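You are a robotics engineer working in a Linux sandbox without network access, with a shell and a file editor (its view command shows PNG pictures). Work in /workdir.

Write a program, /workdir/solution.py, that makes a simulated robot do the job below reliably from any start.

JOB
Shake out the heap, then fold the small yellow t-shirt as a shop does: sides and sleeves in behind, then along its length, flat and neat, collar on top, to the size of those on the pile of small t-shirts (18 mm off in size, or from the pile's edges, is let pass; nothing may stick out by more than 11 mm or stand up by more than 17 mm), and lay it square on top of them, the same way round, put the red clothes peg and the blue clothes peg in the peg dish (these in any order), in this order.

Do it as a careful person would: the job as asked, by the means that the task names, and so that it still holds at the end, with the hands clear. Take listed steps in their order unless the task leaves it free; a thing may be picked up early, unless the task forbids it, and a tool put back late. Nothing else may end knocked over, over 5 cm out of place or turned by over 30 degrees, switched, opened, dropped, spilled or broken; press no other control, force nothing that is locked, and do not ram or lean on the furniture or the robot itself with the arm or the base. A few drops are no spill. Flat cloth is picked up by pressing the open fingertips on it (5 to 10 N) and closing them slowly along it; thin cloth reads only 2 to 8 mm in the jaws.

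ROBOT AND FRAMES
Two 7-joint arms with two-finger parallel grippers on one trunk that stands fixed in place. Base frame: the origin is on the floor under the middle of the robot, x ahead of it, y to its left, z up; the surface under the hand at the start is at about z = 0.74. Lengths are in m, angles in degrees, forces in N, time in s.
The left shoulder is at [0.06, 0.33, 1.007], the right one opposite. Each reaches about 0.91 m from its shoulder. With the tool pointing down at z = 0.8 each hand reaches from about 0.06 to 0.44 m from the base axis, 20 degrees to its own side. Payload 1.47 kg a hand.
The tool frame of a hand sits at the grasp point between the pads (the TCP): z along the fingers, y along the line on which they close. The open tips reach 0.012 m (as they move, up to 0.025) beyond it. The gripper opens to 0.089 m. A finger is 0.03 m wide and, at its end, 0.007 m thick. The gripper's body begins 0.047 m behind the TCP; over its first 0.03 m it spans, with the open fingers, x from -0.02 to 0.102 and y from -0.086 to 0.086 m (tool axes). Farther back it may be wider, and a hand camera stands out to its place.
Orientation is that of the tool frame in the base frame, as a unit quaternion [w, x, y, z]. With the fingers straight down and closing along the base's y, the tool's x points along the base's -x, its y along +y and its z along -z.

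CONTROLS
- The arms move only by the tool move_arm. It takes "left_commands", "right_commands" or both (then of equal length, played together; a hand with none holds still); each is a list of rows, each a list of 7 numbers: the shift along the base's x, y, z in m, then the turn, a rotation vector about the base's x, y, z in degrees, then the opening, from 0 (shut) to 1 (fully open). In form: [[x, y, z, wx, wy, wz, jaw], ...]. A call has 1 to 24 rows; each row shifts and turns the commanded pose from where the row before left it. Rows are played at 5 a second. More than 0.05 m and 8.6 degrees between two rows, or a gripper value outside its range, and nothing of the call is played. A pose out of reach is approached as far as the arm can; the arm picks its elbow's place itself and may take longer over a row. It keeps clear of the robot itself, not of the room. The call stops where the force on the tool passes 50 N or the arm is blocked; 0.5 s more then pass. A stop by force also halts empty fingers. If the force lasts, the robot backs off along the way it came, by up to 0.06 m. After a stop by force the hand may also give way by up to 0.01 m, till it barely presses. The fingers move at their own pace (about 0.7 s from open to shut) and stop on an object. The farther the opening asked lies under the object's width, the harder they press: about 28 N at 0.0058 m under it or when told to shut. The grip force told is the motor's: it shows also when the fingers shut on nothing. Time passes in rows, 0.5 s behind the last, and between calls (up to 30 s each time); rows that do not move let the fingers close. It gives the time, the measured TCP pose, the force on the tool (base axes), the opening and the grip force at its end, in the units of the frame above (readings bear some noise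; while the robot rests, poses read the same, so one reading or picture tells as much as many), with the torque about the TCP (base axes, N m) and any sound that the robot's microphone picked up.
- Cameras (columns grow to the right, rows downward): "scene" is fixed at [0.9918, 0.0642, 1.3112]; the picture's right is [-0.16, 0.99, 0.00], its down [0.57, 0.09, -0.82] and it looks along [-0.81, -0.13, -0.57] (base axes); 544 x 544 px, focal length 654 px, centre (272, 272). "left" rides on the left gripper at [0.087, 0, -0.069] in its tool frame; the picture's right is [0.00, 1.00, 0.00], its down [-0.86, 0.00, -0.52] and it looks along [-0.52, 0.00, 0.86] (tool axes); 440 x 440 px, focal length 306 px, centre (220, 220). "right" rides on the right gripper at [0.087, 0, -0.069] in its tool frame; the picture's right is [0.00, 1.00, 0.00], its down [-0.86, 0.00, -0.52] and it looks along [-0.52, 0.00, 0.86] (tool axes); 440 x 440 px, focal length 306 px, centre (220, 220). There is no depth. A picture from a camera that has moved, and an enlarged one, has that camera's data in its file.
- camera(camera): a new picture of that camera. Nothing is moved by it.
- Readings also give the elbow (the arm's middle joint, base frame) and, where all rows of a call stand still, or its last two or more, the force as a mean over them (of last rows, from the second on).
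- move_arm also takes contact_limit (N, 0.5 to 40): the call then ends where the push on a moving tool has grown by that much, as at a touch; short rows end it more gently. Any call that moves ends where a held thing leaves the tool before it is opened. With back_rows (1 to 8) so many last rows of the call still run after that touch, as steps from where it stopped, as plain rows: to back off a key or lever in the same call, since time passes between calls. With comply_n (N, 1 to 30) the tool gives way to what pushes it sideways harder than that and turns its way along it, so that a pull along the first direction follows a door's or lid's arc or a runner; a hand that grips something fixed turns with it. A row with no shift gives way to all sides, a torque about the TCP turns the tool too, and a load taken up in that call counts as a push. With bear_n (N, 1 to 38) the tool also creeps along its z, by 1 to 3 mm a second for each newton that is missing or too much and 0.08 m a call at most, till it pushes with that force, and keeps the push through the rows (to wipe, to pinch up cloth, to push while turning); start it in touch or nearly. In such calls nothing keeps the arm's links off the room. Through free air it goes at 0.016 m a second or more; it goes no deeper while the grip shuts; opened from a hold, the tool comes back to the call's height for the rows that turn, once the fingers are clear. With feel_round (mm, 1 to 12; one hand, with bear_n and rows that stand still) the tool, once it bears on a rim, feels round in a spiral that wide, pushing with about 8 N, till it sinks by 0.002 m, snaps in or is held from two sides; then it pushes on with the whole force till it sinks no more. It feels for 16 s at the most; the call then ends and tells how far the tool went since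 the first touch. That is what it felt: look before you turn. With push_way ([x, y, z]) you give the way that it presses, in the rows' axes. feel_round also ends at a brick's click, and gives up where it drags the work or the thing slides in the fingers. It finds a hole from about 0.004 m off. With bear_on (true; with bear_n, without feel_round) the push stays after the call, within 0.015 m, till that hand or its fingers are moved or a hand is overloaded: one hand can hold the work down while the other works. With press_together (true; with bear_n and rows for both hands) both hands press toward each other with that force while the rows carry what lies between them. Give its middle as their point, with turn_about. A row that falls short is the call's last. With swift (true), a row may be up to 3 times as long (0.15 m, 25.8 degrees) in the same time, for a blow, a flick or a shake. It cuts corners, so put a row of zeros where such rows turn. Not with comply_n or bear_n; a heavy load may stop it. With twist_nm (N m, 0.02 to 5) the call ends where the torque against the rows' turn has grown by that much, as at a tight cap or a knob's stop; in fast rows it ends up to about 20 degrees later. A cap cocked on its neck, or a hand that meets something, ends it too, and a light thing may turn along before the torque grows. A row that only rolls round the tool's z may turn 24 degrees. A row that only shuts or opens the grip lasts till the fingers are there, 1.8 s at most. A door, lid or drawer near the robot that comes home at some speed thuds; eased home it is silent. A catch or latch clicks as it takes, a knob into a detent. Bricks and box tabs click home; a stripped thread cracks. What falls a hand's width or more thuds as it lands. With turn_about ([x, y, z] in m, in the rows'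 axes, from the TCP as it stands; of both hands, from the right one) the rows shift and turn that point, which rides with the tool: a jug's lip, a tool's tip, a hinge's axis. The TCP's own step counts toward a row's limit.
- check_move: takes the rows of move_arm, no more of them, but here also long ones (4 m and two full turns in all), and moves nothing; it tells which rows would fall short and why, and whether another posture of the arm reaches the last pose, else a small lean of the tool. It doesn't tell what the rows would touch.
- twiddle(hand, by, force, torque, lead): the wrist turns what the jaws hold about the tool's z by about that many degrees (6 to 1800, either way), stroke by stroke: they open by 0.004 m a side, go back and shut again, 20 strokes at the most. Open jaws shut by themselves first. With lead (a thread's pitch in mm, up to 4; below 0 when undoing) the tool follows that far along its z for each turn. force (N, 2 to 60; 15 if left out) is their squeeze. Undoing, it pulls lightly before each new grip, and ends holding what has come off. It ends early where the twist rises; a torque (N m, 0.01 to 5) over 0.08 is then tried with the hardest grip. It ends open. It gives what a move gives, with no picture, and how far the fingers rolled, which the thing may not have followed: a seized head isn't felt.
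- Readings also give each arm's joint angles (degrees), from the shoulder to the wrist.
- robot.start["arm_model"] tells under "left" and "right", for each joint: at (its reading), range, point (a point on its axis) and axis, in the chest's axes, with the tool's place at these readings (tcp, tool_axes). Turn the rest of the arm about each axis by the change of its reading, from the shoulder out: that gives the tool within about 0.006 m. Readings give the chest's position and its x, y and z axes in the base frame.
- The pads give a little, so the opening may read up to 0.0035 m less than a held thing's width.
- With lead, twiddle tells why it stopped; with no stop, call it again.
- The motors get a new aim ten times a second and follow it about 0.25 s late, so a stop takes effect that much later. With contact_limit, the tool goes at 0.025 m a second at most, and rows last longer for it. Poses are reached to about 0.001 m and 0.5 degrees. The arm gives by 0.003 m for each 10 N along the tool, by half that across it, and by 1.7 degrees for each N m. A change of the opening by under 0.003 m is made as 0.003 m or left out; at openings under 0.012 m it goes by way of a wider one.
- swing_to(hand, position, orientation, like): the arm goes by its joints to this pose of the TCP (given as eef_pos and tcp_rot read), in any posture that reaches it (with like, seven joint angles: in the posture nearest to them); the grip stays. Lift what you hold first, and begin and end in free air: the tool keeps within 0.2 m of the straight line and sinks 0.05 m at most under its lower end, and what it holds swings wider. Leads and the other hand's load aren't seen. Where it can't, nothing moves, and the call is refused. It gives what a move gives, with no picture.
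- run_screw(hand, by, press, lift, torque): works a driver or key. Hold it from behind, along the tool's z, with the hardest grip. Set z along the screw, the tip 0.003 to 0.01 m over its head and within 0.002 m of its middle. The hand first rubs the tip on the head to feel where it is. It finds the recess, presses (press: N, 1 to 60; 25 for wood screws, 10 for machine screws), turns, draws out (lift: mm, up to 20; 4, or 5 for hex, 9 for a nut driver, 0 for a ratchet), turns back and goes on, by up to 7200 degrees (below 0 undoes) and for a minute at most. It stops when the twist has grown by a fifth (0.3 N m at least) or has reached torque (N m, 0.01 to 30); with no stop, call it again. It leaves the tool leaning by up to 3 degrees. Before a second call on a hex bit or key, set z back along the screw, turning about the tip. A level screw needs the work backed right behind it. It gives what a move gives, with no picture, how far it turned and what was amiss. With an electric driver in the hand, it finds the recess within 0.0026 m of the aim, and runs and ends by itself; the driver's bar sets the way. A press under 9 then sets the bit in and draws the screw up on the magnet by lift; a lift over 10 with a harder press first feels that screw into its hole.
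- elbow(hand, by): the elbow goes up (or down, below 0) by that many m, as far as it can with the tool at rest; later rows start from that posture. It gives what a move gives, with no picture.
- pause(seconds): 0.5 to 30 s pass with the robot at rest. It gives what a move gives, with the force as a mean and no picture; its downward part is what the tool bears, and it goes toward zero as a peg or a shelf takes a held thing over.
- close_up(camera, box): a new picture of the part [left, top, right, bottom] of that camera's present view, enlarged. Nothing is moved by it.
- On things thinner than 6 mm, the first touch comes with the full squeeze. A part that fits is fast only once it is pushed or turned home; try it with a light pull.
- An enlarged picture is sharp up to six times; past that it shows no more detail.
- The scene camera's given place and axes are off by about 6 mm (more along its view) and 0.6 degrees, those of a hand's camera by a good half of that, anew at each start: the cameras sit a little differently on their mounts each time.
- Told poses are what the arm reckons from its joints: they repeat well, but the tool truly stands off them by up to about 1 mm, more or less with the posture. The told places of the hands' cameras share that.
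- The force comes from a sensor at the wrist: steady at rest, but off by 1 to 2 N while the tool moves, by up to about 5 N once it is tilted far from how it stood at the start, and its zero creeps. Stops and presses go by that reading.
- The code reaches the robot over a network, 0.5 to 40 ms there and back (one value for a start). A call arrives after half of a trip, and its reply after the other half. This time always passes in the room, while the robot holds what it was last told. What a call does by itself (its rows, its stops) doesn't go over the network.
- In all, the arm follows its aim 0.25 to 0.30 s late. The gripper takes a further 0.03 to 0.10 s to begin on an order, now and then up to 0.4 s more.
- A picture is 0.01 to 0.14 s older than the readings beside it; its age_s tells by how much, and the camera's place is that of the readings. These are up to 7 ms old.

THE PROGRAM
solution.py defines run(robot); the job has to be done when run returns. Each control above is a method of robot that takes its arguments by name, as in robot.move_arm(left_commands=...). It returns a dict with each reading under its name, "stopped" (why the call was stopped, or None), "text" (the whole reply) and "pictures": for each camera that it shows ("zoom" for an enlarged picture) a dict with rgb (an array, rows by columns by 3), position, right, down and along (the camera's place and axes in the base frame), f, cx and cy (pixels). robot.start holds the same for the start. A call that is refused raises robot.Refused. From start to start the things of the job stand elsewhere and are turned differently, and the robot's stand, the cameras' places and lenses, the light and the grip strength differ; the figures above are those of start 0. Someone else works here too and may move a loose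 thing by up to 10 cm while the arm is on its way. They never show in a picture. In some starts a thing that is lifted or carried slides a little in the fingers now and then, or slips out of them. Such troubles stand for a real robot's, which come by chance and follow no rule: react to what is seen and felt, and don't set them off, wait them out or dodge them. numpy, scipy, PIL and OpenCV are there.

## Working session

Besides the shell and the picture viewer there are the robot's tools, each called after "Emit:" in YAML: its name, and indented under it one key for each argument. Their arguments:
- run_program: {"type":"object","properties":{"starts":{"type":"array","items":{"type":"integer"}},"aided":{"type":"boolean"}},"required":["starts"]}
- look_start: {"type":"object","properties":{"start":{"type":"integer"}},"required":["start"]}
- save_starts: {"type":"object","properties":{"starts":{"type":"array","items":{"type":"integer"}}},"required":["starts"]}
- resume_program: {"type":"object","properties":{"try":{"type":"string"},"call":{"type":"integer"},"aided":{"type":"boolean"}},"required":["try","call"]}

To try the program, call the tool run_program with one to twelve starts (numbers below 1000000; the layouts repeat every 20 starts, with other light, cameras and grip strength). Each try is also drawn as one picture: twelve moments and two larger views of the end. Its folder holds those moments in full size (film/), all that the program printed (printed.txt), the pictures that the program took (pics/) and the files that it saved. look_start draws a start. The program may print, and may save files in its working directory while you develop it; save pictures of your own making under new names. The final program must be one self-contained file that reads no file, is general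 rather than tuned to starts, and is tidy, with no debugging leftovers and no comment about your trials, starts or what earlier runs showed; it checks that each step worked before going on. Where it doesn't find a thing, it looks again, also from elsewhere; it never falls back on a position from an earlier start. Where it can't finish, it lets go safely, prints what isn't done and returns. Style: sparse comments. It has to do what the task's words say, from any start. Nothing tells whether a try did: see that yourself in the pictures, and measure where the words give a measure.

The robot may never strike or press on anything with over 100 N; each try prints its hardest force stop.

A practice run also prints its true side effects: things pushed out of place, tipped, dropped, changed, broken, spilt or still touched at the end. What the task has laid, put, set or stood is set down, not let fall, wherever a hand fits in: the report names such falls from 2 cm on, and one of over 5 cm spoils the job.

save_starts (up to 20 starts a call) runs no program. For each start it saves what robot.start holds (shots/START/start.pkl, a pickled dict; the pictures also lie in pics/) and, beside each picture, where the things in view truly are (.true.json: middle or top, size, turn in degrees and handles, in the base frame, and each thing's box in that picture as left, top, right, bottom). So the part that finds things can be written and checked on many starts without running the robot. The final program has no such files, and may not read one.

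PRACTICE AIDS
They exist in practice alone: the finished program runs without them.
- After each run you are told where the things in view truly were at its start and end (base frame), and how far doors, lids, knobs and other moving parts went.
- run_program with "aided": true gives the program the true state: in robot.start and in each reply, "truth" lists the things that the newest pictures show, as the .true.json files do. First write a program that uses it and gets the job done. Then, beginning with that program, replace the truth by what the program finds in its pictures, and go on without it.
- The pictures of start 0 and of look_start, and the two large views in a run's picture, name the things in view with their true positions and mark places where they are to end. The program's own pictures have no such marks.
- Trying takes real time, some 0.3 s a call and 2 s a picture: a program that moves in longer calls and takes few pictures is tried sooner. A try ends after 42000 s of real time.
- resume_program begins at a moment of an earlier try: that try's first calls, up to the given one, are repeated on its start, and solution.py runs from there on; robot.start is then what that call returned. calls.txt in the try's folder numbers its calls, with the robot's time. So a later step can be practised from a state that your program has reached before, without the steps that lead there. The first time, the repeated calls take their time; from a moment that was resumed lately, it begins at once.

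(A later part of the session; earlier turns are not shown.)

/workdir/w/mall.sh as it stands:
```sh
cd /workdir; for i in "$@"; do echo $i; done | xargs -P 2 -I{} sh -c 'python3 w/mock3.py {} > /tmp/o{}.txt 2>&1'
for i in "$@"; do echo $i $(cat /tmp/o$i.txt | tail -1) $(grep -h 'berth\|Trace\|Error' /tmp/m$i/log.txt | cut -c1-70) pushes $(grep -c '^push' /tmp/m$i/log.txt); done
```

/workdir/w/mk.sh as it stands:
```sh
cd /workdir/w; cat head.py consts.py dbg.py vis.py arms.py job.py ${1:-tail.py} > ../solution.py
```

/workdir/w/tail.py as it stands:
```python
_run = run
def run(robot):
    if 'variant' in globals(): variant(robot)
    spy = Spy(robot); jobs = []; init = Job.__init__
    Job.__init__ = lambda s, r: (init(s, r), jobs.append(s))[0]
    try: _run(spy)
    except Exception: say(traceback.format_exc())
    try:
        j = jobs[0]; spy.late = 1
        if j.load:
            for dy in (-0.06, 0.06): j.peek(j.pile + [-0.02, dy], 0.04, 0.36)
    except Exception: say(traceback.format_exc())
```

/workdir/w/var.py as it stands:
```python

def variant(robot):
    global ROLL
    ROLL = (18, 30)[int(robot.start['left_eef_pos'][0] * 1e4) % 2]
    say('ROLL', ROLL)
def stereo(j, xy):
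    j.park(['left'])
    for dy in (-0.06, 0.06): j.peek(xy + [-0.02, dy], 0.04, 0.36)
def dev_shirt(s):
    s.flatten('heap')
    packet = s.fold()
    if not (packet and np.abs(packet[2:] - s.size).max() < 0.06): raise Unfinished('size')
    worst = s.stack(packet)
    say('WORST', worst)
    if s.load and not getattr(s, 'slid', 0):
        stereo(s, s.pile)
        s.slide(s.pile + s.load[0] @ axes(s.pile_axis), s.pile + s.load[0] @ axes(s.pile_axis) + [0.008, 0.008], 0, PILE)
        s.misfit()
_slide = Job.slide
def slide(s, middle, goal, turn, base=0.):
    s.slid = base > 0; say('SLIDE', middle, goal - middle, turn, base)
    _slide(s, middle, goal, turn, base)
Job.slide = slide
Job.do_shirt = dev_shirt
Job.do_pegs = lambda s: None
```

```bash
cd /workdir; sh w/mk.sh "fake.py var.py tail.py"; time sh w/mall.sh 0 2 5 17; tail -5 /tmp/m2/log.txt | cut -c1-200; sh w/mk.sh "var.py tail.py"; python3 -c "import solution"; python3 w/lay.py | cut -c1-200
```

```text
0 Done. berth [ 0.465 -0.46 ] 20 [ 0.655 -0.12 ] 20 0.0018 pushes 3
2 Done. berth [ 0.413 -0.48 ] 15 [ 0.61 -0.18] 10 0.0045 pushes 3
5 Done. berth [ 0.519 -0.44 ] 30 [ 0.564 -0.15 ] 30 0.0258 pushes 3
17 Done. berth [ 0.426 -0.46 ] 10 [ 0.64 -0.14] 10 0.0025 pushes 3
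#145 [200.8s/9] park.travel r:[ 0.422 -0.27   1.26 ] F[0. 0. 0.] w0.089 J[20  0  0 90  0 90  0]
#146 [202.3s/9] peek.travel r:[ 0.344 -0.699  1.036] F[0. 0. 0.] w0.089 J[20  0  0 90  0 90  0]
#147 look right peek.look
#148 [203.4s/9] peek.travel r:[ 0.344 -0.579  1.036] F[0. 0. 0.] w0.089 J[20  0  0 90  0 90  0]
#149 look right peek.look
0 edge 0.258 heap [0.49, -0.2] pile ([0.54, -0.53], -86.0) dish ([0.51, 0.14], -83.0) hamper ([0.76, 0.18], -62.0) []
1 edge 0.302 heap [0.54, -0.31] pile ([0.54, -0.67], -97.0) dish ([0.53, 0.08], 175.0) hamper ([0.75, 0.12], -59.0) ['catalogue drawer p', 'catalogue drawer k']
2 edge 0.206 heap [0.44, -0.3] pile ([0.42, -0.64], -100.0) dish ([0.47, 0.03], -93.0) hamper ([0.7, 0.08], -84.0) ['catalogue drawer l', 'catalogue drawer p']
3 edge 0.356 heap [0.59, -0.31] pile ([0.61, -0.65], -87.0) dish ([0.62, 0.01], -65.0) hamper None ['catalogue drawer k', 'catalogue drawer p', 'catalogue drawer o']
4 edge 0.362 heap [0.59, -0.26] pile ([0.61, -0.61], -79.0) dish ([0.62, 0.11], -81.0) hamper ([0.85, 0.14], -116.0) []
5 edge 0.402 heap [0.64, -0.31] pile ([0.61, -0.65], -87.0) dish ([0.69, 0.01], 162.0) hamper None ['catalogue drawer k', 'catalogue drawer p', 'catalogue drawer o']
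6 edge 0.4 heap [0.64, -0.31] pile ([0.65, -0.67], -82.0) dish ([0.64, 0.06], -107.0) hamper ([0.84, 0.06], -88.0) ['catalogue drawer k', 'catalogue drawer p', 'catalogue drawer o']
7 edge 0.256 heap [0.49, -0.3] pile ([0.52, -0.66], -99.0) dish ([0.53, 0.07], -171.0) hamper ([0.73, 0.12], -103.0) ['catalogue drawer l', 'catalogue drawer p', 'catalogue drawer k']
8 edge 0.256 heap [0.49, -0.26] pile ([0.5, -0.59], -74.0) dish ([0.49, 0.05], -77.0) hamper ([0.73, 0.14], -100.0) []
9 edge 0.406 heap [0.64, -0.3] pile ([0.61, -0.64], -77.0) dish ([0.64, 0.0], -5.0) hamper None ['catalogue drawer k', 'catalogue drawer p', 'catalogue drawer o']
10 edge 0.304 heap [0.54, -0.21] pile ([0.51, -0.56], -75.0) dish ([0.53, 0.12], -103.0) hamper ([0.76, 0.21], -115.0) []
11 edge 0.402 heap [0.64, -0.31] pile ([0.61, -0.7], -70.0) dish ([0.63, 0.03], -127.0) hamper None ['catalogue drawer k', 'catalogue drawer p', 'catalogue drawer o']
12 edge 0.402 heap [0.64, -0.25] pile ([0.68, -0.61], -70.0) dish ([0.63, 0.05], -71.0) hamper ([0.84, 0.1], -104.0) ['catalogue drawer k', 'catalogue drawer p']
13 edge 0.202 heap [0.44, -0.31] pile ([0.41, -0.66], -85.0) dish ([0.44, 0.04], -105.0) hamper ([0.7, 0.06], -77.0) ['catalogue drawer h', 'catalogue drawer l', 'catalogue drawer p']
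14 edge 0.25 heap [0.49, -0.21] pile ([0.47, -0.54], -101.0) dish ([0.46, 0.21], 91.0) hamper ([0.74, 0.19], -117.0) []
15 edge 0.354 heap [0.59, -0.31] pile ([0.62, -0.7], -79.0) dish ([0.57, 0.09], -153.0) hamper ([0.77, 0.09], -89.0) ['catalogue drawer k', 'catalogue drawer p', 'catalogue drawer o']
16 edge 0.406 heap [0.64, -0.3] pile ([0.68, -0.66], -108.0) dish ([0.63, 0.04], -64.0) hamper ([0.86, 0.07], -94.0) ['catalogue drawer k', 'catalogue drawer p', 'catalogue drawer o']
17 edge 0.204 heap [0.44, -0.2] pile ([0.48, -0.56], -100.0) dish ([0.49, 0.14], -115.0) hamper ([0.7, 0.15], -71.0) []
18 edge 0.308 heap [0.54, -0.3] pile ([0.56, -0.69], -92.0) dish ([0.54, 0.04], -91.0) hamper ([0.8, 0.06], -116.0) ['catalogue drawer h', 'catalogue drawer l', 'catalogue drawer p', 'catalogue drawer
19 edge 0.254 heap [0.49, -0.25] pile ([0.46, -0.63], -77.0) dish ([0.5, 0.05], -75.0) hamper ([0.73, 0.11], -118.0) []
real	0m17.665s
user	0m31.149s
sys	0m1.728s
```

Emit:
run_program:
  starts: [600,601,602,603,605,606,609,611,613,616,617,619]
  aided: true

```text
start 600: the program ran to its end; ended at 174 s after 97 calls; force stops 0; side effects: none; picture: runs/024_start600/film.png
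truly, at the start (base frame, m): small yellow t-shirt middle [0.487, -0.196, 0.776], its own corners (two of the hem, then the upper outer ends) [[0.404, -0.187, 0.742], [0.495, -0.17, 0.742], [0.505, -0.298, 0.741], [0.43, -0.123, 0.741]], the middle of its top edge [0.583, -0.26, 0.742], 17% lying open; red clothes peg middle [0.326, 0.133, 0.745], turned -81.0 degrees; peg dish top [0.506, 0.143, 0.744], turned -83.0 degrees; blue clothes peg middle [0.399, 0.149, 0.745], turned -88.0 degrees; peg dish middle [0.506, 0.143, 0.754], turned -83.0 degrees; small linen hamper middle [0.757, 0.176, 0.785], turned -62.0 degrees
truly, at the end (base frame, m): small yellow t-shirt middle [0.592, -0.268, 0.747], its own corners (two of the hem, then the upper outer ends) [[0.39, -0.404, 0.742], [0.352, -0.2, 0.765], [0.704, -0.245, 0.75], [0.712, -0.432, 0.741]], the middle of its top edge [0.802, -0.235, 0.742], 70% lying open; red clothes peg middle [0.326, 0.133, 0.745], turned -81.0 degrees; peg dish top [0.506, 0.143, 0.744], turned -83.0 degrees; blue clothes peg middle [0.399, 0.149, 0.745], turned -88.0 degrees; peg dish middle [0.506, 0.143, 0.754], turned -83.0 degrees; small linen hamper middle [0.757, 0.176, 0.785], turned -62.0 degrees
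Not done: size

start 601: the program ran to its end; ended at 323 s after 182 calls; force stops 0; side effects: none; picture: runs/024_start601/film.png
truly, at the start (base frame, m): small yellow t-shirt middle [0.543, -0.314, 0.776], its own corners (two of the hem, then the upper outer ends) [[0.626, -0.323, 0.742], [0.535, -0.34, 0.742], [0.525, -0.213, 0.741], [0.6, -0.388, 0.741]], the middle of its top edge [0.447, -0.25, 0.742], 17% lying open; red clothes peg middle [0.386, 0.056, 0.745], turned -100.0 degrees; peg dish top [0.534, 0.08, 0.744], turned 175.0 degrees; blue clothes peg middle [0.436, 0.038, 0.745], turned -97.0 degrees; peg dish middle [0.534, 0.08, 0.754], turned 175.0 degrees; small folded green t-shirt middle [0.543, -0.671, 0.771], turned -97.0 degrees; small folded blue t-shirt middle [0.54, -0.686, 0.75], turned -100.0 degrees
truly, at the end (base frame, m): small yellow t-shirt middle [0.543, -0.592, 0.776], its own corners (two of the hem, then the upper outer ends) [[0.641, -0.609, 0.813], [0.559, -0.739, 0.794], [0.596, -0.562, 0.748], [0.551, -0.538, 0.744]], the middle of its top edge [0.628, -0.479, 0.746], 31% lying open; red clothes peg middle [0.386, 0.056, 0.745], turned -100.0 degrees; peg dish top [0.534, 0.08, 0.744], turned 175.0 degrees; blue clothes peg middle [0.436, 0.038, 0.745], turned -97.0 degrees; small folded green t-shirt middle [0.517, -0.676, 0.771], turned -93.0 degrees; peg dish middle [0.534, 0.08, 0.754], turned 175.0 degrees; small linen hamper middle [0.748, 0.118, 0.785], turned -59.0 degrees; red patch lead middle [0.657, -0.793, 0.743]; red patch plug middle [0.757, -0.733, 0.747], turned -69.0 degrees
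Done.

start 602: the program ran to its end; ended at 290 s after 153 calls; force stops 0; side effects: none; picture: runs/024_start602/film.png
truly, at the start (base frame, m): small yellow t-shirt middle [0.437, -0.296, 0.776], its own corners (two of the hem, then the upper outer ends) [[0.354, -0.287, 0.742], [0.445, -0.27, 0.742], [0.455, -0.398, 0.741], [0.38, -0.223, 0.741]], the middle of its top edge [0.533, -0.36, 0.742], 17% lying open; red clothes peg middle [0.264, 0.023, 0.745], turned -83.0 degrees; peg dish top [0.474, 0.031, 0.744], turned -93.0 degrees; blue clothes peg middle [0.327, 0.051, 0.745], turned -86.0 degrees; peg dish middle [0.474, 0.031, 0.754], turned -93.0 degrees; small linen hamper middle [0.7, 0.077, 0.785], turned -84.0 degrees
truly, at the end (base frame, m): small yellow t-shirt middle [0.62, -0.187, 0.752], its own corners (two of the hem, then the upper outer ends) [[0.475, -0.171, 0.743], [0.511, -0.25, 0.742], [0.639, -0.232, 0.752], [0.569, -0.112, 0.751]], the middle of its top edge [0.522, -0.208, 0.742], 27% lying open; red clothes peg middle [0.264, 0.023, 0.745], turned -83.0 degrees; peg dish top [0.474, 0.031, 0.744], turned -93.0 degrees; blue clothes peg middle [0.327, 0.051, 0.745], turned -86.0 degrees; small linen hamper middle [0.701, 0.075, 0.785], turned -83.0 degrees; peg dish middle [0.474, 0.031, 0.754], turned -93.0 degrees
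Done.

start 603: the program ran to its end; ended at 499 s after 269 calls; force stops 0; side effects: none; picture: runs/024_start603/film.png
truly, at the start (base frame, m): small yellow t-shirt middle [0.593, -0.314, 0.776], its own corners (two of the hem, then the upper outer ends) [[0.676, -0.323, 0.742], [0.585, -0.34, 0.742], [0.575, -0.213, 0.741], [0.65, -0.388, 0.741]], the middle of its top edge [0.497, -0.25, 0.742], 17% lying open; red clothes peg middle [0.408, 0.014, 0.745], turned -105.0 degrees; peg dish top [0.625, 0.014, 0.744], turned -65.0 degrees; blue clothes peg middle [0.489, 0.016, 0.745], turned -105.0 degrees; peg dish middle [0.625, 0.014, 0.754], turned -65.0 degrees
truly, at the end (base frame, m): small yellow t-shirt middle [0.623, -0.595, 0.78], its own corners (two of the hem, then the upper outer ends) [[0.729, -0.625, 0.799], [0.739, -0.674, 0.795], [0.694, -0.575, 0.785], [0.602, -0.497, 0.744]], the middle of its top edge [0.707, -0.493, 0.742], 33% lying open; red clothes peg middle [0.408, 0.014, 0.745], turned -105.0 degrees; peg dish top [0.625, 0.014, 0.744], turned -65.0 degrees; blue clothes peg middle [0.489, 0.016, 0.745], turned -105.0 degrees; small folded green t-shirt middle [0.613, -0.661, 0.771], turned -84.0 degrees; small folded blue t-shirt middle [0.615, -0.659, 0.75], turned -86.0 degrees; peg dish middle [0.625, 0.014, 0.754], turned -65.0 degrees; small linen hamper middle [0.834, 0.106, 0.785], turned -100.0 degrees; red patch lead middle [0.706, -0.849, 0.743]
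Done.

start 605: the program ran to its end; ended at 239 s after 132 calls; force stops 0; side effects: none; picture: runs/024_start605/film.png
truly, at the start (base frame, m): small yellow t-shirt middle [0.643, -0.314, 0.776], its own corners (two of the hem, then the upper outer ends) [[0.726, -0.323, 0.742], [0.634, -0.34, 0.742], [0.625, -0.213, 0.741], [0.7, -0.388, 0.741]], the middle of its top edge [0.547, -0.251, 0.742], 17% lying open; red clothes peg middle [0.467, 0.004, 0.745], turned -74.0 degrees; peg dish top [0.692, 0.014, 0.744], turned 162.0 degrees; blue clothes peg middle [0.521, 0.035, 0.745], turned -94.0 degrees; peg dish middle [0.692, 0.014, 0.754], turned 162.0 degrees
truly, at the end (base frame, m): small yellow t-shirt middle [0.717, -0.36, 0.75], its own corners (two of the hem, then the upper outer ends) [[0.53, -0.215, 0.742], [0.733, -0.076, 0.754], [0.645, -0.366, 0.741], [0.64, -0.581, 0.792]], the middle of its top edge [0.843, -0.537, 0.742], 54% lying open; red clothes peg middle [0.467, 0.004, 0.745], turned -74.0 degrees; peg dish top [0.692, 0.014, 0.744], turned 162.0 degrees; blue clothes peg middle [0.521, 0.035, 0.745], turned -94.0 degrees; peg dish middle [0.692, 0.014, 0.754], turned 162.0 degrees
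truly, parts that move: catalogue drawer l slides from 0 (shut) to 264 (open) mm: 0 at the start, 0 to 0 on the way, 0 at the end; catalogue drawer k slides from 0 (shut) to 264 (open) mm: 0 at the start, 0 to 0 on the way, 0 at the end; catalogue drawer p slides from 0 (shut) to 264 (open) mm: 0 at the start, 0 to 0 on the way, 0 at the end; catalogue drawer o slides from 0 (shut) to 264 (open) mm: 0 at the start, 0 to 0 on the way, 0 at the end
Not done: the t-shirt would not lie flat

start 606: the program ran to its end; ended at 388 s after 205 calls; force stops 0; side effects: none; picture: runs/024_start606/film.png
truly, at the start (base frame, m): small yellow t-shirt middle [0.643, -0.314, 0.776], its own corners (two of the hem, then the upper outer ends) [[0.726, -0.323, 0.742], [0.634, -0.34, 0.742], [0.625, -0.213, 0.741], [0.7, -0.388, 0.741]], the middle of its top edge [0.547, -0.251, 0.742], 17% lying open; red clothes peg middle [0.481, 0.015, 0.745], turned -107.0 degrees; peg dish top [0.636, 0.06, 0.744], turned -107.0 degrees; blue clothes peg middle [0.537, 0.058, 0.745], turned -78.0 degrees; peg dish middle [0.636, 0.06, 0.754], turned -107.0 degrees
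truly, at the end (base frame, m): small yellow t-shirt middle [0.61, -0.153, 0.753], its own corners (two of the hem, then the upper outer ends) [[0.521, -0.133, 0.746], [0.519, -0.239, 0.744], [0.589, -0.133, 0.754], [0.628, -0.022, 0.754]], the middle of its top edge [0.516, -0.159, 0.742], 26% lying open; red clothes peg middle [0.481, 0.015, 0.745], turned -107.0 degrees; peg dish top [0.636, 0.06, 0.744], turned -107.0 degrees; blue clothes peg middle [0.537, 0.058, 0.745], turned -78.0 degrees; peg dish middle [0.636, 0.06, 0.754], turned -107.0 degrees; small linen hamper middle [0.842, 0.056, 0.785], turned -87.0 degrees
Done.

start 609: the program ran to its end; ended at 338 s after 180 calls; force stops 0; side effects: none; picture: runs/024_start609/film.png
truly, at the start (base frame, m): small yellow t-shirt middle [0.637, -0.296, 0.776], its own corners (two of the hem, then the upper outer ends) [[0.554, -0.287, 0.742], [0.645, -0.27, 0.742], [0.655, -0.398, 0.741], [0.58, -0.223, 0.741]], the middle of its top edge [0.733, -0.36, 0.742], 17% lying open; red clothes peg middle [0.481, 0.034, 0.745], turned -93.0 degrees; peg dish top [0.643, 0.001, 0.744], turned -5.0 degrees; blue clothes peg middle [0.536, 0.026, 0.745], turned -95.0 degrees; peg dish middle [0.643, 0.001, 0.754], turned -5.0 degrees
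truly, at the end (base frame, m): small yellow t-shirt middle [0.639, -0.19, 0.753], its own corners (two of the hem, then the upper outer ends) [[0.588, -0.128, 0.76], [0.52, -0.233, 0.748], [0.63, -0.244, 0.749], [0.619, -0.128, 0.76]], the middle of its top edge [0.527, -0.188, 0.742], 25% lying open; red clothes peg middle [0.481, 0.034, 0.745], turned -93.0 degrees; peg dish top [0.643, 0.001, 0.744], turned -5.0 degrees; blue clothes peg middle [0.536, 0.026, 0.745], turned -95.0 degrees; peg dish middle [0.643, 0.001, 0.754], turned -5.0 degrees; small linen hamper middle [0.891, 0.096, 0.785], turned -99.0 degrees
Done.

start 611: the program ran to its end; ended at 258 s after 142 calls; force stops 0; side effects: none; picture: runs/024_start611/film.png
truly, at the start (base frame, m): small yellow t-shirt middle [0.643, -0.314, 0.776], its own corners (two of the hem, then the upper outer ends) [[0.726, -0.323, 0.742], [0.634, -0.34, 0.742], [0.625, -0.213, 0.741], [0.7, -0.388, 0.741]], the middle of its top edge [0.547, -0.251, 0.742], 17% lying open; red clothes peg middle [0.464, 0.012, 0.745], turned -99.0 degrees; peg dish top [0.628, 0.033, 0.744], turned -127.0 degrees; blue clothes peg middle [0.519, 0.031, 0.745], turned -71.0 degrees; peg dish middle [0.628, 0.033, 0.754], turned -127.0 degrees
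truly, at the end (base frame, m): small yellow t-shirt middle [0.718, -0.279, 0.751], its own corners (two of the hem, then the upper outer ends) [[0.749, -0.269, 0.765], [0.752, -0.016, 0.755], [0.638, -0.368, 0.754], [0.537, -0.428, 0.742]], the middle of its top edge [0.804, -0.466, 0.742], 43% lying open; red clothes peg middle [0.464, 0.012, 0.745], turned -99.0 degrees; peg dish top [0.628, 0.033, 0.744], turned -127.0 degrees; blue clothes peg middle [0.519, 0.031, 0.745], turned -71.0 degrees; peg dish middle [0.628, 0.033, 0.754], turned -127.0 degrees; small linen hamper middle [0.867, 0.088, 0.785], turned -70.0 degrees
Not done: the t-shirt would not lie flat

start 613: the program ran to its end; ended at 210 s after 124 calls; force stops 0; side effects: none; picture: runs/024_start613/film.png
truly, at the start (base frame, m): small yellow t-shirt middle [0.443, -0.314, 0.776], its own corners (two of the hem, then the upper outer ends) [[0.526, -0.323, 0.742], [0.434, -0.34, 0.742], [0.425, -0.213, 0.741], [0.5, -0.388, 0.741]], the middle of its top edge [0.347, -0.251, 0.742], 17% lying open; red clothes peg middle [0.258, 0.057, 0.745], turned -111.0 degrees; peg dish top [0.445, 0.044, 0.744], turned -105.0 degrees; blue clothes peg middle [0.352, 0.038, 0.745], turned -92.0 degrees; peg dish middle [0.445, 0.044, 0.754], turned -105.0 degrees; small linen hamper middle [0.696, 0.065, 0.785], turned -77.0 degrees
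truly, at the end (base frame, m): small yellow t-shirt middle [0.588, -0.409, 0.748], its own corners (two of the hem, then the upper outer ends) [[0.405, -0.559, 0.776], [0.343, -0.293, 0.741], [0.617, -0.13, 0.75], [0.77, -0.618, 0.754]], the middle of its top edge [0.61, -0.405, 0.746], 69% lying open; red clothes peg middle [0.258, 0.057, 0.745], turned -111.0 degrees; peg dish top [0.445, 0.044, 0.744], turned -105.0 degrees; blue clothes peg middle [0.352, 0.038, 0.745], turned -92.0 degrees; small linen hamper middle [0.696, 0.065, 0.785], turned -77.0 degrees; peg dish middle [0.445, 0.044, 0.754], turned -105.0 degrees
Not done: the t-shirt would not lie flat

start 616: the program ran to its end; ended at 350 s after 190 calls; force stops 0; side effects: none; picture: runs/024_start616/film.png
truly, at the start (base frame, m): small yellow t-shirt middle [0.637, -0.296, 0.776], its own corners (two of the hem, then the upper outer ends) [[0.554, -0.287, 0.742], [0.645, -0.27, 0.742], [0.655, -0.397, 0.741], [0.58, -0.222, 0.741]], the middle of its top edge [0.733, -0.36, 0.742], 17% lying open; red clothes peg middle [0.485, 0.01, 0.745], turned -85.0 degrees; peg dish top [0.631, 0.036, 0.744], turned -64.0 degrees; blue clothes peg middle [0.522, 0.041, 0.745], turned -90.0 degrees; peg dish middle [0.631, 0.036, 0.754], turned -64.0 degrees
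truly, at the end (base frame, m): small yellow t-shirt middle [0.618, -0.167, 0.752], its own corners (two of the hem, then the upper outer ends) [[0.494, -0.128, 0.754], [0.528, -0.253, 0.755], [0.583, -0.262, 0.751], [0.582, -0.14, 0.758]], the middle of its top edge [0.499, -0.163, 0.742], 26% lying open; red clothes peg middle [0.485, 0.01, 0.745], turned -85.0 degrees; peg dish top [0.632, 0.028, 0.744], turned -62.0 degrees; blue clothes peg middle [0.522, 0.041, 0.745], turned -90.0 degrees; peg dish middle [0.632, 0.028, 0.754], turned -62.0 degrees; small linen hamper middle [0.877, 0.073, 0.785], turned -91.0 degrees
Done.

start 617: the program ran to its end; ended at 320 s after 183 calls; force stops 0; side effects: none; picture: runs/024_start617/film.png
truly, at the start (base frame, m): small yellow t-shirt middle [0.437, -0.196, 0.776], its own corners (two of the hem, then the upper outer ends) [[0.354, -0.187, 0.742], [0.445, -0.17, 0.742], [0.455, -0.298, 0.741], [0.38, -0.123, 0.741]], the middle of its top edge [0.533, -0.26, 0.742], 17% lying open; red clothes peg middle [0.286, 0.111, 0.745], turned -90.0 degrees; peg dish top [0.486, 0.14, 0.744], turned -115.0 degrees; blue clothes peg middle [0.32, 0.121, 0.745], turned -93.0 degrees; peg dish middle [0.486, 0.14, 0.754], turned -115.0 degrees
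truly, at the end (base frame, m): small yellow t-shirt middle [0.467, -0.487, 0.784], its own corners (two of the hem, then the upper outer ends) [[0.543, -0.486, 0.807], [0.482, -0.589, 0.807], [0.488, -0.45, 0.788], [0.464, -0.394, 0.744]], the middle of its top edge [0.538, -0.407, 0.742], 29% lying open; red clothes peg middle [0.286, 0.111, 0.745], turned -90.0 degrees; peg dish top [0.486, 0.14, 0.744], turned -115.0 degrees; blue clothes peg middle [0.32, 0.121, 0.745], turned -93.0 degrees; small folded green t-shirt middle [0.482, -0.551, 0.771], turned -99.0 degrees; small folded blue t-shirt middle [0.481, -0.561, 0.75], turned -101.0 degrees; small linen hamper middle [0.701, 0.151, 0.785], turned -72.0 degrees; peg dish middle [0.486, 0.14, 0.754], turned -115.0 degrees; red patch plug middle [0.664, -0.569, 0.747], turned -35.0 degrees; red patch lead middle [0.592, -0.684, 0.743]
Done.

start 619: the program ran to its end; ended at 319 s after 168 calls; force stops 0; side effects: none; picture: runs/024_start619/film.png
truly, at the start (base frame, m): small yellow t-shirt middle [0.487, -0.246, 0.776], its own corners (two of the hem, then the upper outer ends) [[0.404, -0.237, 0.742], [0.495, -0.22, 0.742], [0.505, -0.348, 0.741], [0.43, -0.173, 0.741]], the middle of its top edge [0.583, -0.31, 0.742], 17% lying open; red clothes peg middle [0.308, 0.094, 0.745], turned -56.0 degrees; peg dish top [0.501, 0.051, 0.744], turned -75.0 degrees; blue clothes peg middle [0.39, 0.061, 0.745], turned -95.0 degrees; peg dish middle [0.501, 0.051, 0.754], turned -75.0 degrees; small linen hamper middle [0.726, 0.11, 0.785], turned -118.0 degrees
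truly, at the end (base frame, m): small yellow t-shirt middle [0.624, -0.192, 0.751], its own corners (two of the hem, then the upper outer ends) [[0.485, -0.172, 0.745], [0.529, -0.261, 0.745], [0.635, -0.279, 0.751], [0.623, -0.193, 0.747]], the middle of its top edge [0.513, -0.224, 0.742], 29% lying open; red clothes peg middle [0.308, 0.094, 0.745], turned -56.0 degrees; peg dish top [0.501, 0.051, 0.744], turned -75.0 degrees; blue clothes peg middle [0.39, 0.061, 0.745], turned -95.0 degrees; small linen hamper middle [0.726, 0.11, 0.785], turned -118.0 degrees; peg dish middle [0.501, 0.051, 0.754], turned -75.0 degrees
Done.
```

```bash
cd /workdir; for d in runs/024_*; do echo "== $d"; grep -h "^STATE\|^strip\|  back\|^packet\|^RESULT\|^WORST\|^ROLL\|^SLIDE\|Trace" $d/log.txt | grep -v "^STATE\|^SLIDE" | sed 's/\[0\.[0-9 .-]*$//; s/skew.*//' | cut -c1-110 | awk '{printf "%s | ", $0} END {print ""}' | cut -c1-900; grep "stack.scoop l:" $d/log.txt | sed 's/ J\[[^]]*\]//g; s/\s\+/ /g; s/dev_shirt.stack.//' | awk 'NR%2==0' | cut -c1-170; done
```

```text
== runs/024_start600
ROLL 18 | 
== runs/024_start601
ROLL 30 | strip [ 0.365 -0.258] -5.0848 0.4711 [0.181 0.185 0.193 0.197 0.201 0.201 0.203 0.201 0.203 0.203 0.205 0.205  |   back 0.12 collar 0.3331 seen 0.3364  | strip [ 0.483 -0.256] -4.4284 0.2445 [-2.    -2.    -2.    -2.    -2.     0.209  0.214  0.215  0.217  0.215  0 | packet [ 0.601 -0.266] -6.8452 0.2373 0.2114 | packet [ 0.57 -0.22] -81.4865 0.2335 0.212 | packet [ 0.565 -0.164] -157.5655 0.2362 0.2126 | packet [ 0.564 -0.164] -157.9312 0.236 0.2126 | packet [ 0.571 -0.16 ] -157.0016 0.2336 0.2132 | packet [ 0.464 -0.4  ] 50.7444 0.2009 0.2762 | RESULT [-0.006 -0.036 -0.016  0.128] (array([0.007, 0.063]), np.float64(25.291070168734848)) [0.201 0.276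] | WORST 0.1285 | packet [ 0.465 -0.396] 47.6983 0.1986 0.2757 | RESULT [-0.011 -0.037 -0.012  0.129] (array([0.009, 0.067]), np.float64(22.24494638817066)) [0.199 0.276] | packet [ 0.464 -0.396] 47.9653 0.1989 0.2765 | packet [ 0.5
#123 [223.6s/5687] scoop l:[ 0.448 -0.125 0.769] F[-0.3 -0.4 2.3] w0.0036 r:[ 0.505 -0.265 0.767] F[ 0. -0.8 3.8] w0.0056
#130 [240.1s/6241] scoop l:[ 0.46 -0.122 0.77 ] F[-1.1 0.6 4.5] w0.0068 r:[ 0.517 -0.261 0.767] F[-0.4 -1.2 3.3] w0.006
== runs/024_start602
ROLL 30 | strip [ 0.368 -0.259] -10.5728 0.4664 [0.172 0.186 0.196 0.201 0.204 0.206 0.209 0.213 0.213 0.215 0.215 0.215 |   back 0.13 collar 0.3184 seen 0.3189  | strip [ 0.473 -0.278] -10.9206 0.2533 [-2.    -2.    -2.    -2.     0.204  0.216  0.217  0.218  0.218  0.22    | packet [ 0.593 -0.302] -13.3932 0.2453 0.2142 | packet [ 0.603 -0.252] -89.8124 0.244 0.2141 | packet [ 0.602 -0.197] -169.5398 0.2452 0.2114 | packet [ 0.602 -0.196] -169.2012 0.2452 0.2113 | packet [ 0.605 -0.195] -169.5467 0.2424 0.2124 | packet [ 0.606 -0.195] -168.7732 0.2422 0.2134 | packet [ 0.607 -0.195] -168.674 0.2425 0.2141 | WORST inf | 
#114 [211.3s/5186] scoop l:[ 0.499 -0.135 0.769] F[-3.2 0.2 6.2] w0.0056 r:[ 0.514 -0.284 0.767] F[-0.2 0.3 3.8] w0.0048
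#121 [227.2s/5515] scoop l:[ 0.503 -0.134 0.769] F[-2.1 0.8 4.8] w0.0052 r:[ 0.519 -0.284 0.766] F[-0.3 0.2 2.7] w0.0041
#128 [241.4s/5787] scoop l:[ 0.505 -0.133 0.769] F[-3.1 0.8 5.5] w0.0052 r:[ 0.528 -0.283 0.766] F[-1.2 0.3 3.3] w0.0052
#135 [256.6s/6086] scoop l:[ 0.507 -0.134 0.769] F[-2.6 0.6 5.2] w0.0059 r:[ 0.536 -0.283 0.766] F[0.1 0. 1.1] w0.0052
== runs/024_start603
ROLL 30 | strip [ 0.37  -0.232] -5.1397 0.4926 [0.191 0.195 0.197 0.199 0.201 0.201 0.205 0.207 0.205 0.205 0.207 0.209  |   back 0.125 collar 0.3496 seen 0.3411  | strip [ 0.493 -0.234] -7.3249 0.2556 [-2.    -2.    -2.    -2.    -2.     0.207  0.219  0.209  0.207  0.209  0 | packet [ 0.618 -0.247] -5.4712 0.2474 0.2052 | packet [ 0.619 -0.213] -89.7639 0.2463 0.2018 | packet [ 0.617 -0.195] -134.0248 0.2494 0.2007 | packet [ 0.617 -0.179] -179.6503 0.2502 0.1985 | packet [ 0.618 -0.179] -179.3791 0.2501 0.1992 | packet [ 0.628 -0.18 ] -179.9147 0.244 0.2001 | packet [ 0.637 -0.181] -179.4945 0.2417 0.2021 | packet [ 0.645 -0.179] -179.7778 0.2426 0.2019 | packet [ 0.499 -0.396] 33.8319 0.2257 0.2741 | RESULT [-0.013 -0.023  0.007  0.105] (array([0.014, 0.054]), np.float64(4.927750567954661)) [0.226 0.274] | WORST 0.1049 | packet [ 0.506 -0.393] 34.2187 0.2184 0.2742 | RESULT [-0.017 -0
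#181 [337.3s/8219] scoop l:[ 0.517 -0.101 0.769] F[-1.4 0.1 4. ] w0.0027 r:[ 0.512 -0.253 0.768] F[ 0.5 -0.3 3.6] w0.0036
#191 [361.7s/8529] scoop l:[ 0.536 -0.103 0.77 ] F[-2. 0.4 4.6] w0.0087 r:[ 0.527 -0.252 0.767] F[ 0.3 -0.1 3.8] w0.0036
#201 [384.4s/8863] scoop l:[ 0.544 -0.103 0.77 ] F[-1.4 0.3 3.7] w0.0087 r:[ 0.539 -0.253 0.767] F[0.3 0.1 3.6] w0.0048
#211 [407.6s/9157] scoop l:[ 0.556 -0.1 0.77 ] F[-0.9 -0.1 4.3] w0.0069 r:[ 0.542 -0.252 0.767] F[-2.6 0. 5.5] w0.0075
== runs/024_start605
ROLL 18 | 
== runs/024_start606
ROLL 30 | strip [ 0.408 -0.218] -17.645 0.4625 [0.165 0.172 0.176 0.181 0.181 0.186 0.189 0.193 0.194 0.196 0.198 0.201  |   back 0.15 collar 0.2945 seen 0.345  | strip [ 0.481 -0.267] -16.7369 0.2541 [-2.    -2.    -2.     0.2    0.215  0.216  0.24   0.237  0.231  0.232   | packet [ 0.596 -0.305] -21.4275 0.2441 0.231 | packet [ 0.582 -0.229] -94.0883 0.2402 0.2313 | packet [ 0.583 -0.15 ] -169.3062 0.2453 0.2303 | packet [ 0.581 -0.15 ] -168.6947 0.2463 0.2322 | packet [ 0.589 -0.147] -169.2646 0.2317 0.2329 | packet [ 0.595 -0.145] -171.2965 0.2258 0.235 | packet [ 0.6   -0.145] -171.874 0.2262 0.2339 | WORST inf | 
#160 [299.6s/7514] scoop l:[ 0.501 -0.086 0.769] F[1. 0.1 2.6] w0.0023 r:[ 0.493 -0.24 0.767] F[ 0.1 -0.3 6.2] w0.004
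#167 [313.4s/7708] scoop l:[ 0.517 -0.081 0.77 ] F[0.1 0.2 4.8] w0.0036 r:[ 0.506 -0.236 0.768] F[0.3 0. 5.4] w0.0064
#174 [327.2s/7929] scoop l:[ 0.528 -0.076 0.77 ] F[ 0.6 -0.2 4.7] w0.0048 r:[ 0.512 -0.23 0.767] F[-0.6 -0.1 5.6] w0.0064
#181 [343.5s/8171] scoop l:[ 0.538 -0.075 0.771] F[0.9 0.3 5.3] w0.0052 r:[ 0.514 -0.229 0.767] F[-0.8 0.5 5.9] w0.0072
== runs/024_start609
ROLL 30 | strip [ 0.411 -0.21 ] -9.9343 0.4676 [0.173 0.169 0.18  0.189 0.192 0.199 0.202 0.207 0.211 0.211 0.208 0.208  |   back 0.135 collar 0.3146 seen 0.3315  | strip [ 0.522 -0.22 ] -16.0346 0.2392 [-2.    -2.    -2.    -2.     0.12   0.212  0.213  0.214  0.217  0.213   | packet [ 0.634 -0.255] -18.7261 0.2318 0.2071 | packet [ 0.598 -0.223] -97.6598 0.2304 0.2061 | packet [ 0.602 -0.184] -179.5493 0.2325 0.2044 | packet [ 0.601 -0.185] -179.5238 0.2336 0.2024 | packet [ 0.608 -0.185] -179.3289 0.2279 0.2053 | packet [ 0.616 -0.185] -179.7804 0.2282 0.206 | packet [ 0.623 -0.185] 179.3873 0.2293 0.2069 | WORST inf | 
#131 [247.1s/5415] scoop l:[ 0.514 -0.107 0.768] F[-0.8 1.1 3.7] w0.0028 r:[ 0.508 -0.257 0.768] F[0.3 0.4 5.7] w0.0046
#138 [261.2s/5652] scoop l:[ 0.532 -0.107 0.769] F[0.4 0.5 3.1] w0.0032 r:[ 0.517 -0.257 0.769] F[0.9 0.1 4.7] w0.0053
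#145 [275.7s/5893] scoop l:[ 0.543 -0.106 0.768] F[ 0.1 -0.2 3. ] w0.0035 r:[ 0.522 -0.257 0.768] F[0.4 0.4 4.9] w0.0049
#155 [293.6s/6160] scoop l:[ 0.554 -0.105 0.769] F[ 0. -0.3 3.2] w0.0038 r:[ 0.528 -0.256 0.768] F[0.9 0.1 5. ] w0.0049
== runs/024_start611
ROLL 18 | 
== runs/024_start613
ROLL 18 | 
== runs/024_start616
ROLL 30 | strip [ 0.381 -0.232] -0.0121 0.477 [0.184 0.19  0.198 0.204 0.206 0.208 0.208 0.21  0.21  0.21  0.212 0.212 0 |   back 0.085 collar 0.374 seen 0.391  | strip [ 0.527 -0.226] -2.9393 0.2543 [-2.    -2.    -2.    -2.    -2.    -2.     0.108  0.216  0.216  0.212  0 | packet [ 0.653 -0.233] -2.1695 0.2494 0.2094 | packet [ 0.605 -0.215] -61.1233 0.2474 0.212 | packet [ 0.605 -0.195] -116.7157 0.2496 0.2072 | packet [ 0.604 -0.167] -178.5172 0.248 0.2065 | packet [ 0.603 -0.167] -178.5191 0.2501 0.2059 | packet [ 0.604 -0.167] -178.653 0.2498 0.2068 | packet [ 0.605 -0.167] -177.5937 0.2487 0.2079 | packet [ 0.605 -0.167] -177.3695 0.2496 0.2076 | WORST inf | 
#139 [252.8s/5773] scoop l:[ 0.504 -0.09 0.768] F[-1.2 0.6 2.9] w0.0036 r:[ 0.498 -0.241 0.767] F[-0.7 -0.3 4.8] w0.0036
#146 [267.0s/6016] scoop l:[ 0.504 -0.089 0.768] F[-1.9 1.2 4.7] w0.0032 r:[ 0.503 -0.241 0.767] F[-0.8 -0.7 2.9] w0.0044
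#153 [285.5s/6388] scoop l:[ 0.503 -0.092 0.768] F[-1.5 1.4 3.9] w0.0036 r:[ 0.506 -0.244 0.766] F[-0.2 -0.6 2. ] w0.0036
#160 [299.5s/6567] scoop l:[ 0.502 -0.093 0.768] F[-0.6 0.3 2.8] w0.0032 r:[ 0.51 -0.243 0.766] F[-0.5 -1. 3.5] w0.0032
== runs/024_start617
ROLL 30 | strip [ 0.333 -0.233] -11.8851 0.4778 [0.169 0.178 0.187 0.195 0.198 0.203 0.205 0.208 0.211 0.21  0.21  0.211 |   back 0.105 collar 0.3548 seen 0.3585  | strip [ 0.473 -0.26 ] -9.844 0.2635 [-2.    -2.    -2.    -2.    -2.    -2.     0.209  0.216  0.217  0.212  0. | packet [ 0.597 -0.282] -12.4749 0.253 0.2113 | packet [ 0.601 -0.227] -88.5417 0.2492 0.2099 | packet [ 0.598 -0.169] -168.606 0.2521 0.207 | packet [ 0.598 -0.169] -168.475 0.2523 0.2072 | packet [ 0.608 -0.167] -166.7011 0.2509 0.2101 | packet [ 0.613 -0.166] -166.6559 0.2425 0.2111 | packet [ 0.417 -0.385] -5.43 0.2366 0.2437 | RESULT [ 0.005 -0.036 -0.006  0.098] (array([0.004, 0.06 ]), np.float64(-6.922227875632586)) [0.237 0.244] | WORST 0.098 | packet [ 0.417 -0.386] -4.7424 0.2371 0.2425 | RESULT [ 0.005 -0.037 -0.006  0.098] (array([0.004, 0.06 ]), np.float64(-6.234666862497676)) [0.237 0.243] | packet [ 0
#116 [208.6s/4882] scoop l:[ 0.509 -0.107 0.77 ] F[-0.7 1.7 7.3] w0.0071 r:[ 0.549 -0.252 0.767] F[0.3 0.2 4.5] w0.0032
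#123 [226.2s/5380] scoop l:[ 0.51 -0.11 0.77] F[-3. 1.5 8.9] w0.008 r:[ 0.531 -0.26 0.766] F[ 0.2 -0.1 1.6] w0.0036
#133 [249.0s/5919] scoop l:[ 0.515 -0.109 0.77 ] F[-1.3 1.8 6.4] w0.0056 r:[ 0.557 -0.254 0.767] F[-0.9 -1. 5. ] w0.0065
== runs/024_start619
ROLL 18 | strip [ 0.358 -0.27 ] 1.1781 0.4913 [0.214 0.214 0.218 0.218 0.22  0.222 0.222 0.224 0.222 0.222 0.22  0.22  0 |   back 0.11 collar 0.3633 seen 0.3588  | strip [ 0.486 -0.269] -1.6563 0.2554 [-2.    -2.    -2.    -2.    -2.     0.144  0.226  0.228  0.228  0.23   0 | packet [ 0.613 -0.27 ] -0.1218 0.2501 0.228 | packet [ 0.601 -0.236] -78.7816 0.2448 0.2289 | packet [ 0.602 -0.202] -157.2433 0.2469 0.2201 | packet [ 0.601 -0.199] -157.2526 0.248 0.2197 | packet [ 0.606 -0.196] -158.1248 0.2437 0.2254 | packet [ 0.609 -0.195] -158.4801 0.2437 0.2255 | packet [ 0.611 -0.195] -158.569 0.2442 0.2279 | WORST inf | 
#126 [236.3s/5542] scoop l:[ 0.48 -0.164 0.77 ] F[-0.4 0.2 5.2] w0.0036 r:[ 0.548 -0.299 0.77 ] F[-2.7 -1.5 9.3] w0.0076
#136 [254.5s/5899] scoop l:[ 0.491 -0.158 0.77 ] F[-0.3 -1. 4.8] w0.004 r:[ 0.548 -0.297 0.77 ] F[-2.5 -1.8 8.4] w0.004
#143 [271.7s/6361] scoop l:[ 0.494 -0.156 0.77 ] F[-0.6 -0.7 3.7] w0.0044 r:[ 0.552 -0.296 0.77 ] F[-2.1 -2.1 7.7] w0.0084
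#150 [289.5s/6689] scoop l:[ 0.5 -0.154 0.77 ] F[-0.3 -0.4 5.2] w0.0044 r:[ 0.552 -0.295 0.769] F[-2.3 -1.6 7.8] w0.0087
```

```bash
cd /workdir; cat w/stt.py; python3 w/stt.py 024
```

```text
import sys,re,glob,numpy as np
for d in sorted(glob.glob('runs/%s_*'%sys.argv[1])):
    L=open(d+'/log.txt').read().split('\n'); out=[]; lo=None; w=[]; t=0
    for l in L:
        m=re.search(r"'lies_open': ([0-9.]+)",l)
        if m: lo=m.group(1)
        m=re.search(r'\[([0-9.]+)s/(\d+)\]',l)
        if m: t=m.group(2)
        if l.startswith('#') and '.pinch ' in l and 'w0.0' in l:
            ws=[float(x) for x in re.findall(r' w([0-9.]+)',l)]
            if max(ws)<0.02: w=ws
        if 'left the tool' in l: out.append('SLIP')
        if l.startswith('STATE'): out.append(f"{[round(1000*x) for x in w]} {l.split()[1]}({lo},{l.split()[-1][:5]}{' hem' if 'array' in l else ''}{' UP' if 'face_up True' in l else ''})"); w=[]
        if l.startswith('packet'): out.append('P')
        if l.startswith('RESULT'): out.append('R')
    print(d[-3:],t,' '.join(out))
600 4112 [] heap(0.17,0.031) [6] line(0.37,0.069) [4, 3] spread(0.62,0.116) [4, 4] again(0.68,0.128 hem) [4, 4] laid(0.81,0.159 hem)
601 7815 [] heap(0.17,0.031) [6] line(0.3,0.054) [4, 5] spread(0.61,0.113) [5, 5] again(0.68,0.126 hem) [3, 5] laid(0.86,0.164 hem) P P P P P P R P R P P P
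602 6271 [] heap(0.17,0.031) [4] line(0.28,0.052) [5, 4] spread(0.69,0.128 hem) [4, 4] laid(0.86,0.162 hem) P P P P P P P
603 10334 [] heap(0.17,0.031) [6] line(0.35,0.063) [6, 3] spread(0.26,0.049) [4] line(0.37,0.067) [6, 4] spread(0.62,0.118) [0, 4] spread(0.62,0.117) [0, 4] spread(0.61,0.115) [0, 4] spread(0.59,0.112) [6, 5] again(0.66,0.126 hem) [4, 4] laid(0.91,0.174 hem) P P P P P P P P P R P R P P P
605 6263 [] heap(0.17,0.031) [4] line(0.29,0.054) [3, 4] spread(0.62,0.119) [0, 4] spread(0.61,0.116) [4, 4] again(0.66,0.129 hem) [4, 4] laid(0.7,0.132 hem) [4, 8] laid(0.71,0.135 hem) [4, 4] laid(0.79,0.150 hem) [3] line(0.39,0.072) [4, 3] spread(0.54,0.106)
606 8325 [] heap(0.17,0.031) [6] line(0.36,0.068) [0, 4] line(0.36,0.066) [4, 3] spread(0.28,0.053) [6] line(0.37,0.068) [4, 4] spread(0.67,0.126) [5, 4] again(0.67,0.130 hem) [4, 4] laid(0.86,0.165 hem) P P P P P P P
609 6368 [] heap(0.17,0.031) [5] line(0.39,0.072) [5, 4] spread(0.63,0.116) [3, 5] again(0.66,0.124 hem) [4, 4] laid(0.89,0.167 hem) P P P P P P P
611 6570 [] heap(0.17,0.031) [5] line(0.4,0.075) [5, 4] spread(0.55,0.106) [7, 4] again(0.53,0.102 hem) [4, 4] laid(0.75,0.146 hem) [4, 4] laid(0.78,0.150 hem) [4, 4] laid(0.76,0.147 hem) [3] line(0.4,0.075) [4, 4] spread(0.63,0.123) [6, 3] again(0.43,0.084)
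613 5521 [] heap(0.17,0.032) [5] line(0.41,0.077) [4, 3] spread(0.31,0.058) [4, 3] again(0.51,0.094) [6] line(0.27,0.050) [4, 4] spread(0.59,0.112) [4, 4] again(0.69,0.134 hem) [3, 0] again(0.69,0.135 hem) [4, 0] again(0.7,0.135 hem) [4, 0] again(0.69,0.133 hem)
616 6768 [] heap(0.17,0.033) [6] line(0.4,0.075) [4, 3] spread(0.59,0.114) [2, 4] again(0.65,0.126 hem) [4, 4] laid(0.89,0.173 hem) P P P P P P P P
617 7256 [] heap(0.17,0.031) [5] line(0.32,0.057) [4, 4] spread(0.71,0.133 hem) [4, 4] laid(0.84,0.159 hem) P P P P P P P R P R P P P
619 6871 [] heap(0.17,0.031) [6] line(0.4,0.073) [5, 2] spread(0.6,0.113) [5, 2] again(0.69,0.128 hem) [3, 3] laid(0.92,0.173 hem) P P P P P P P
```

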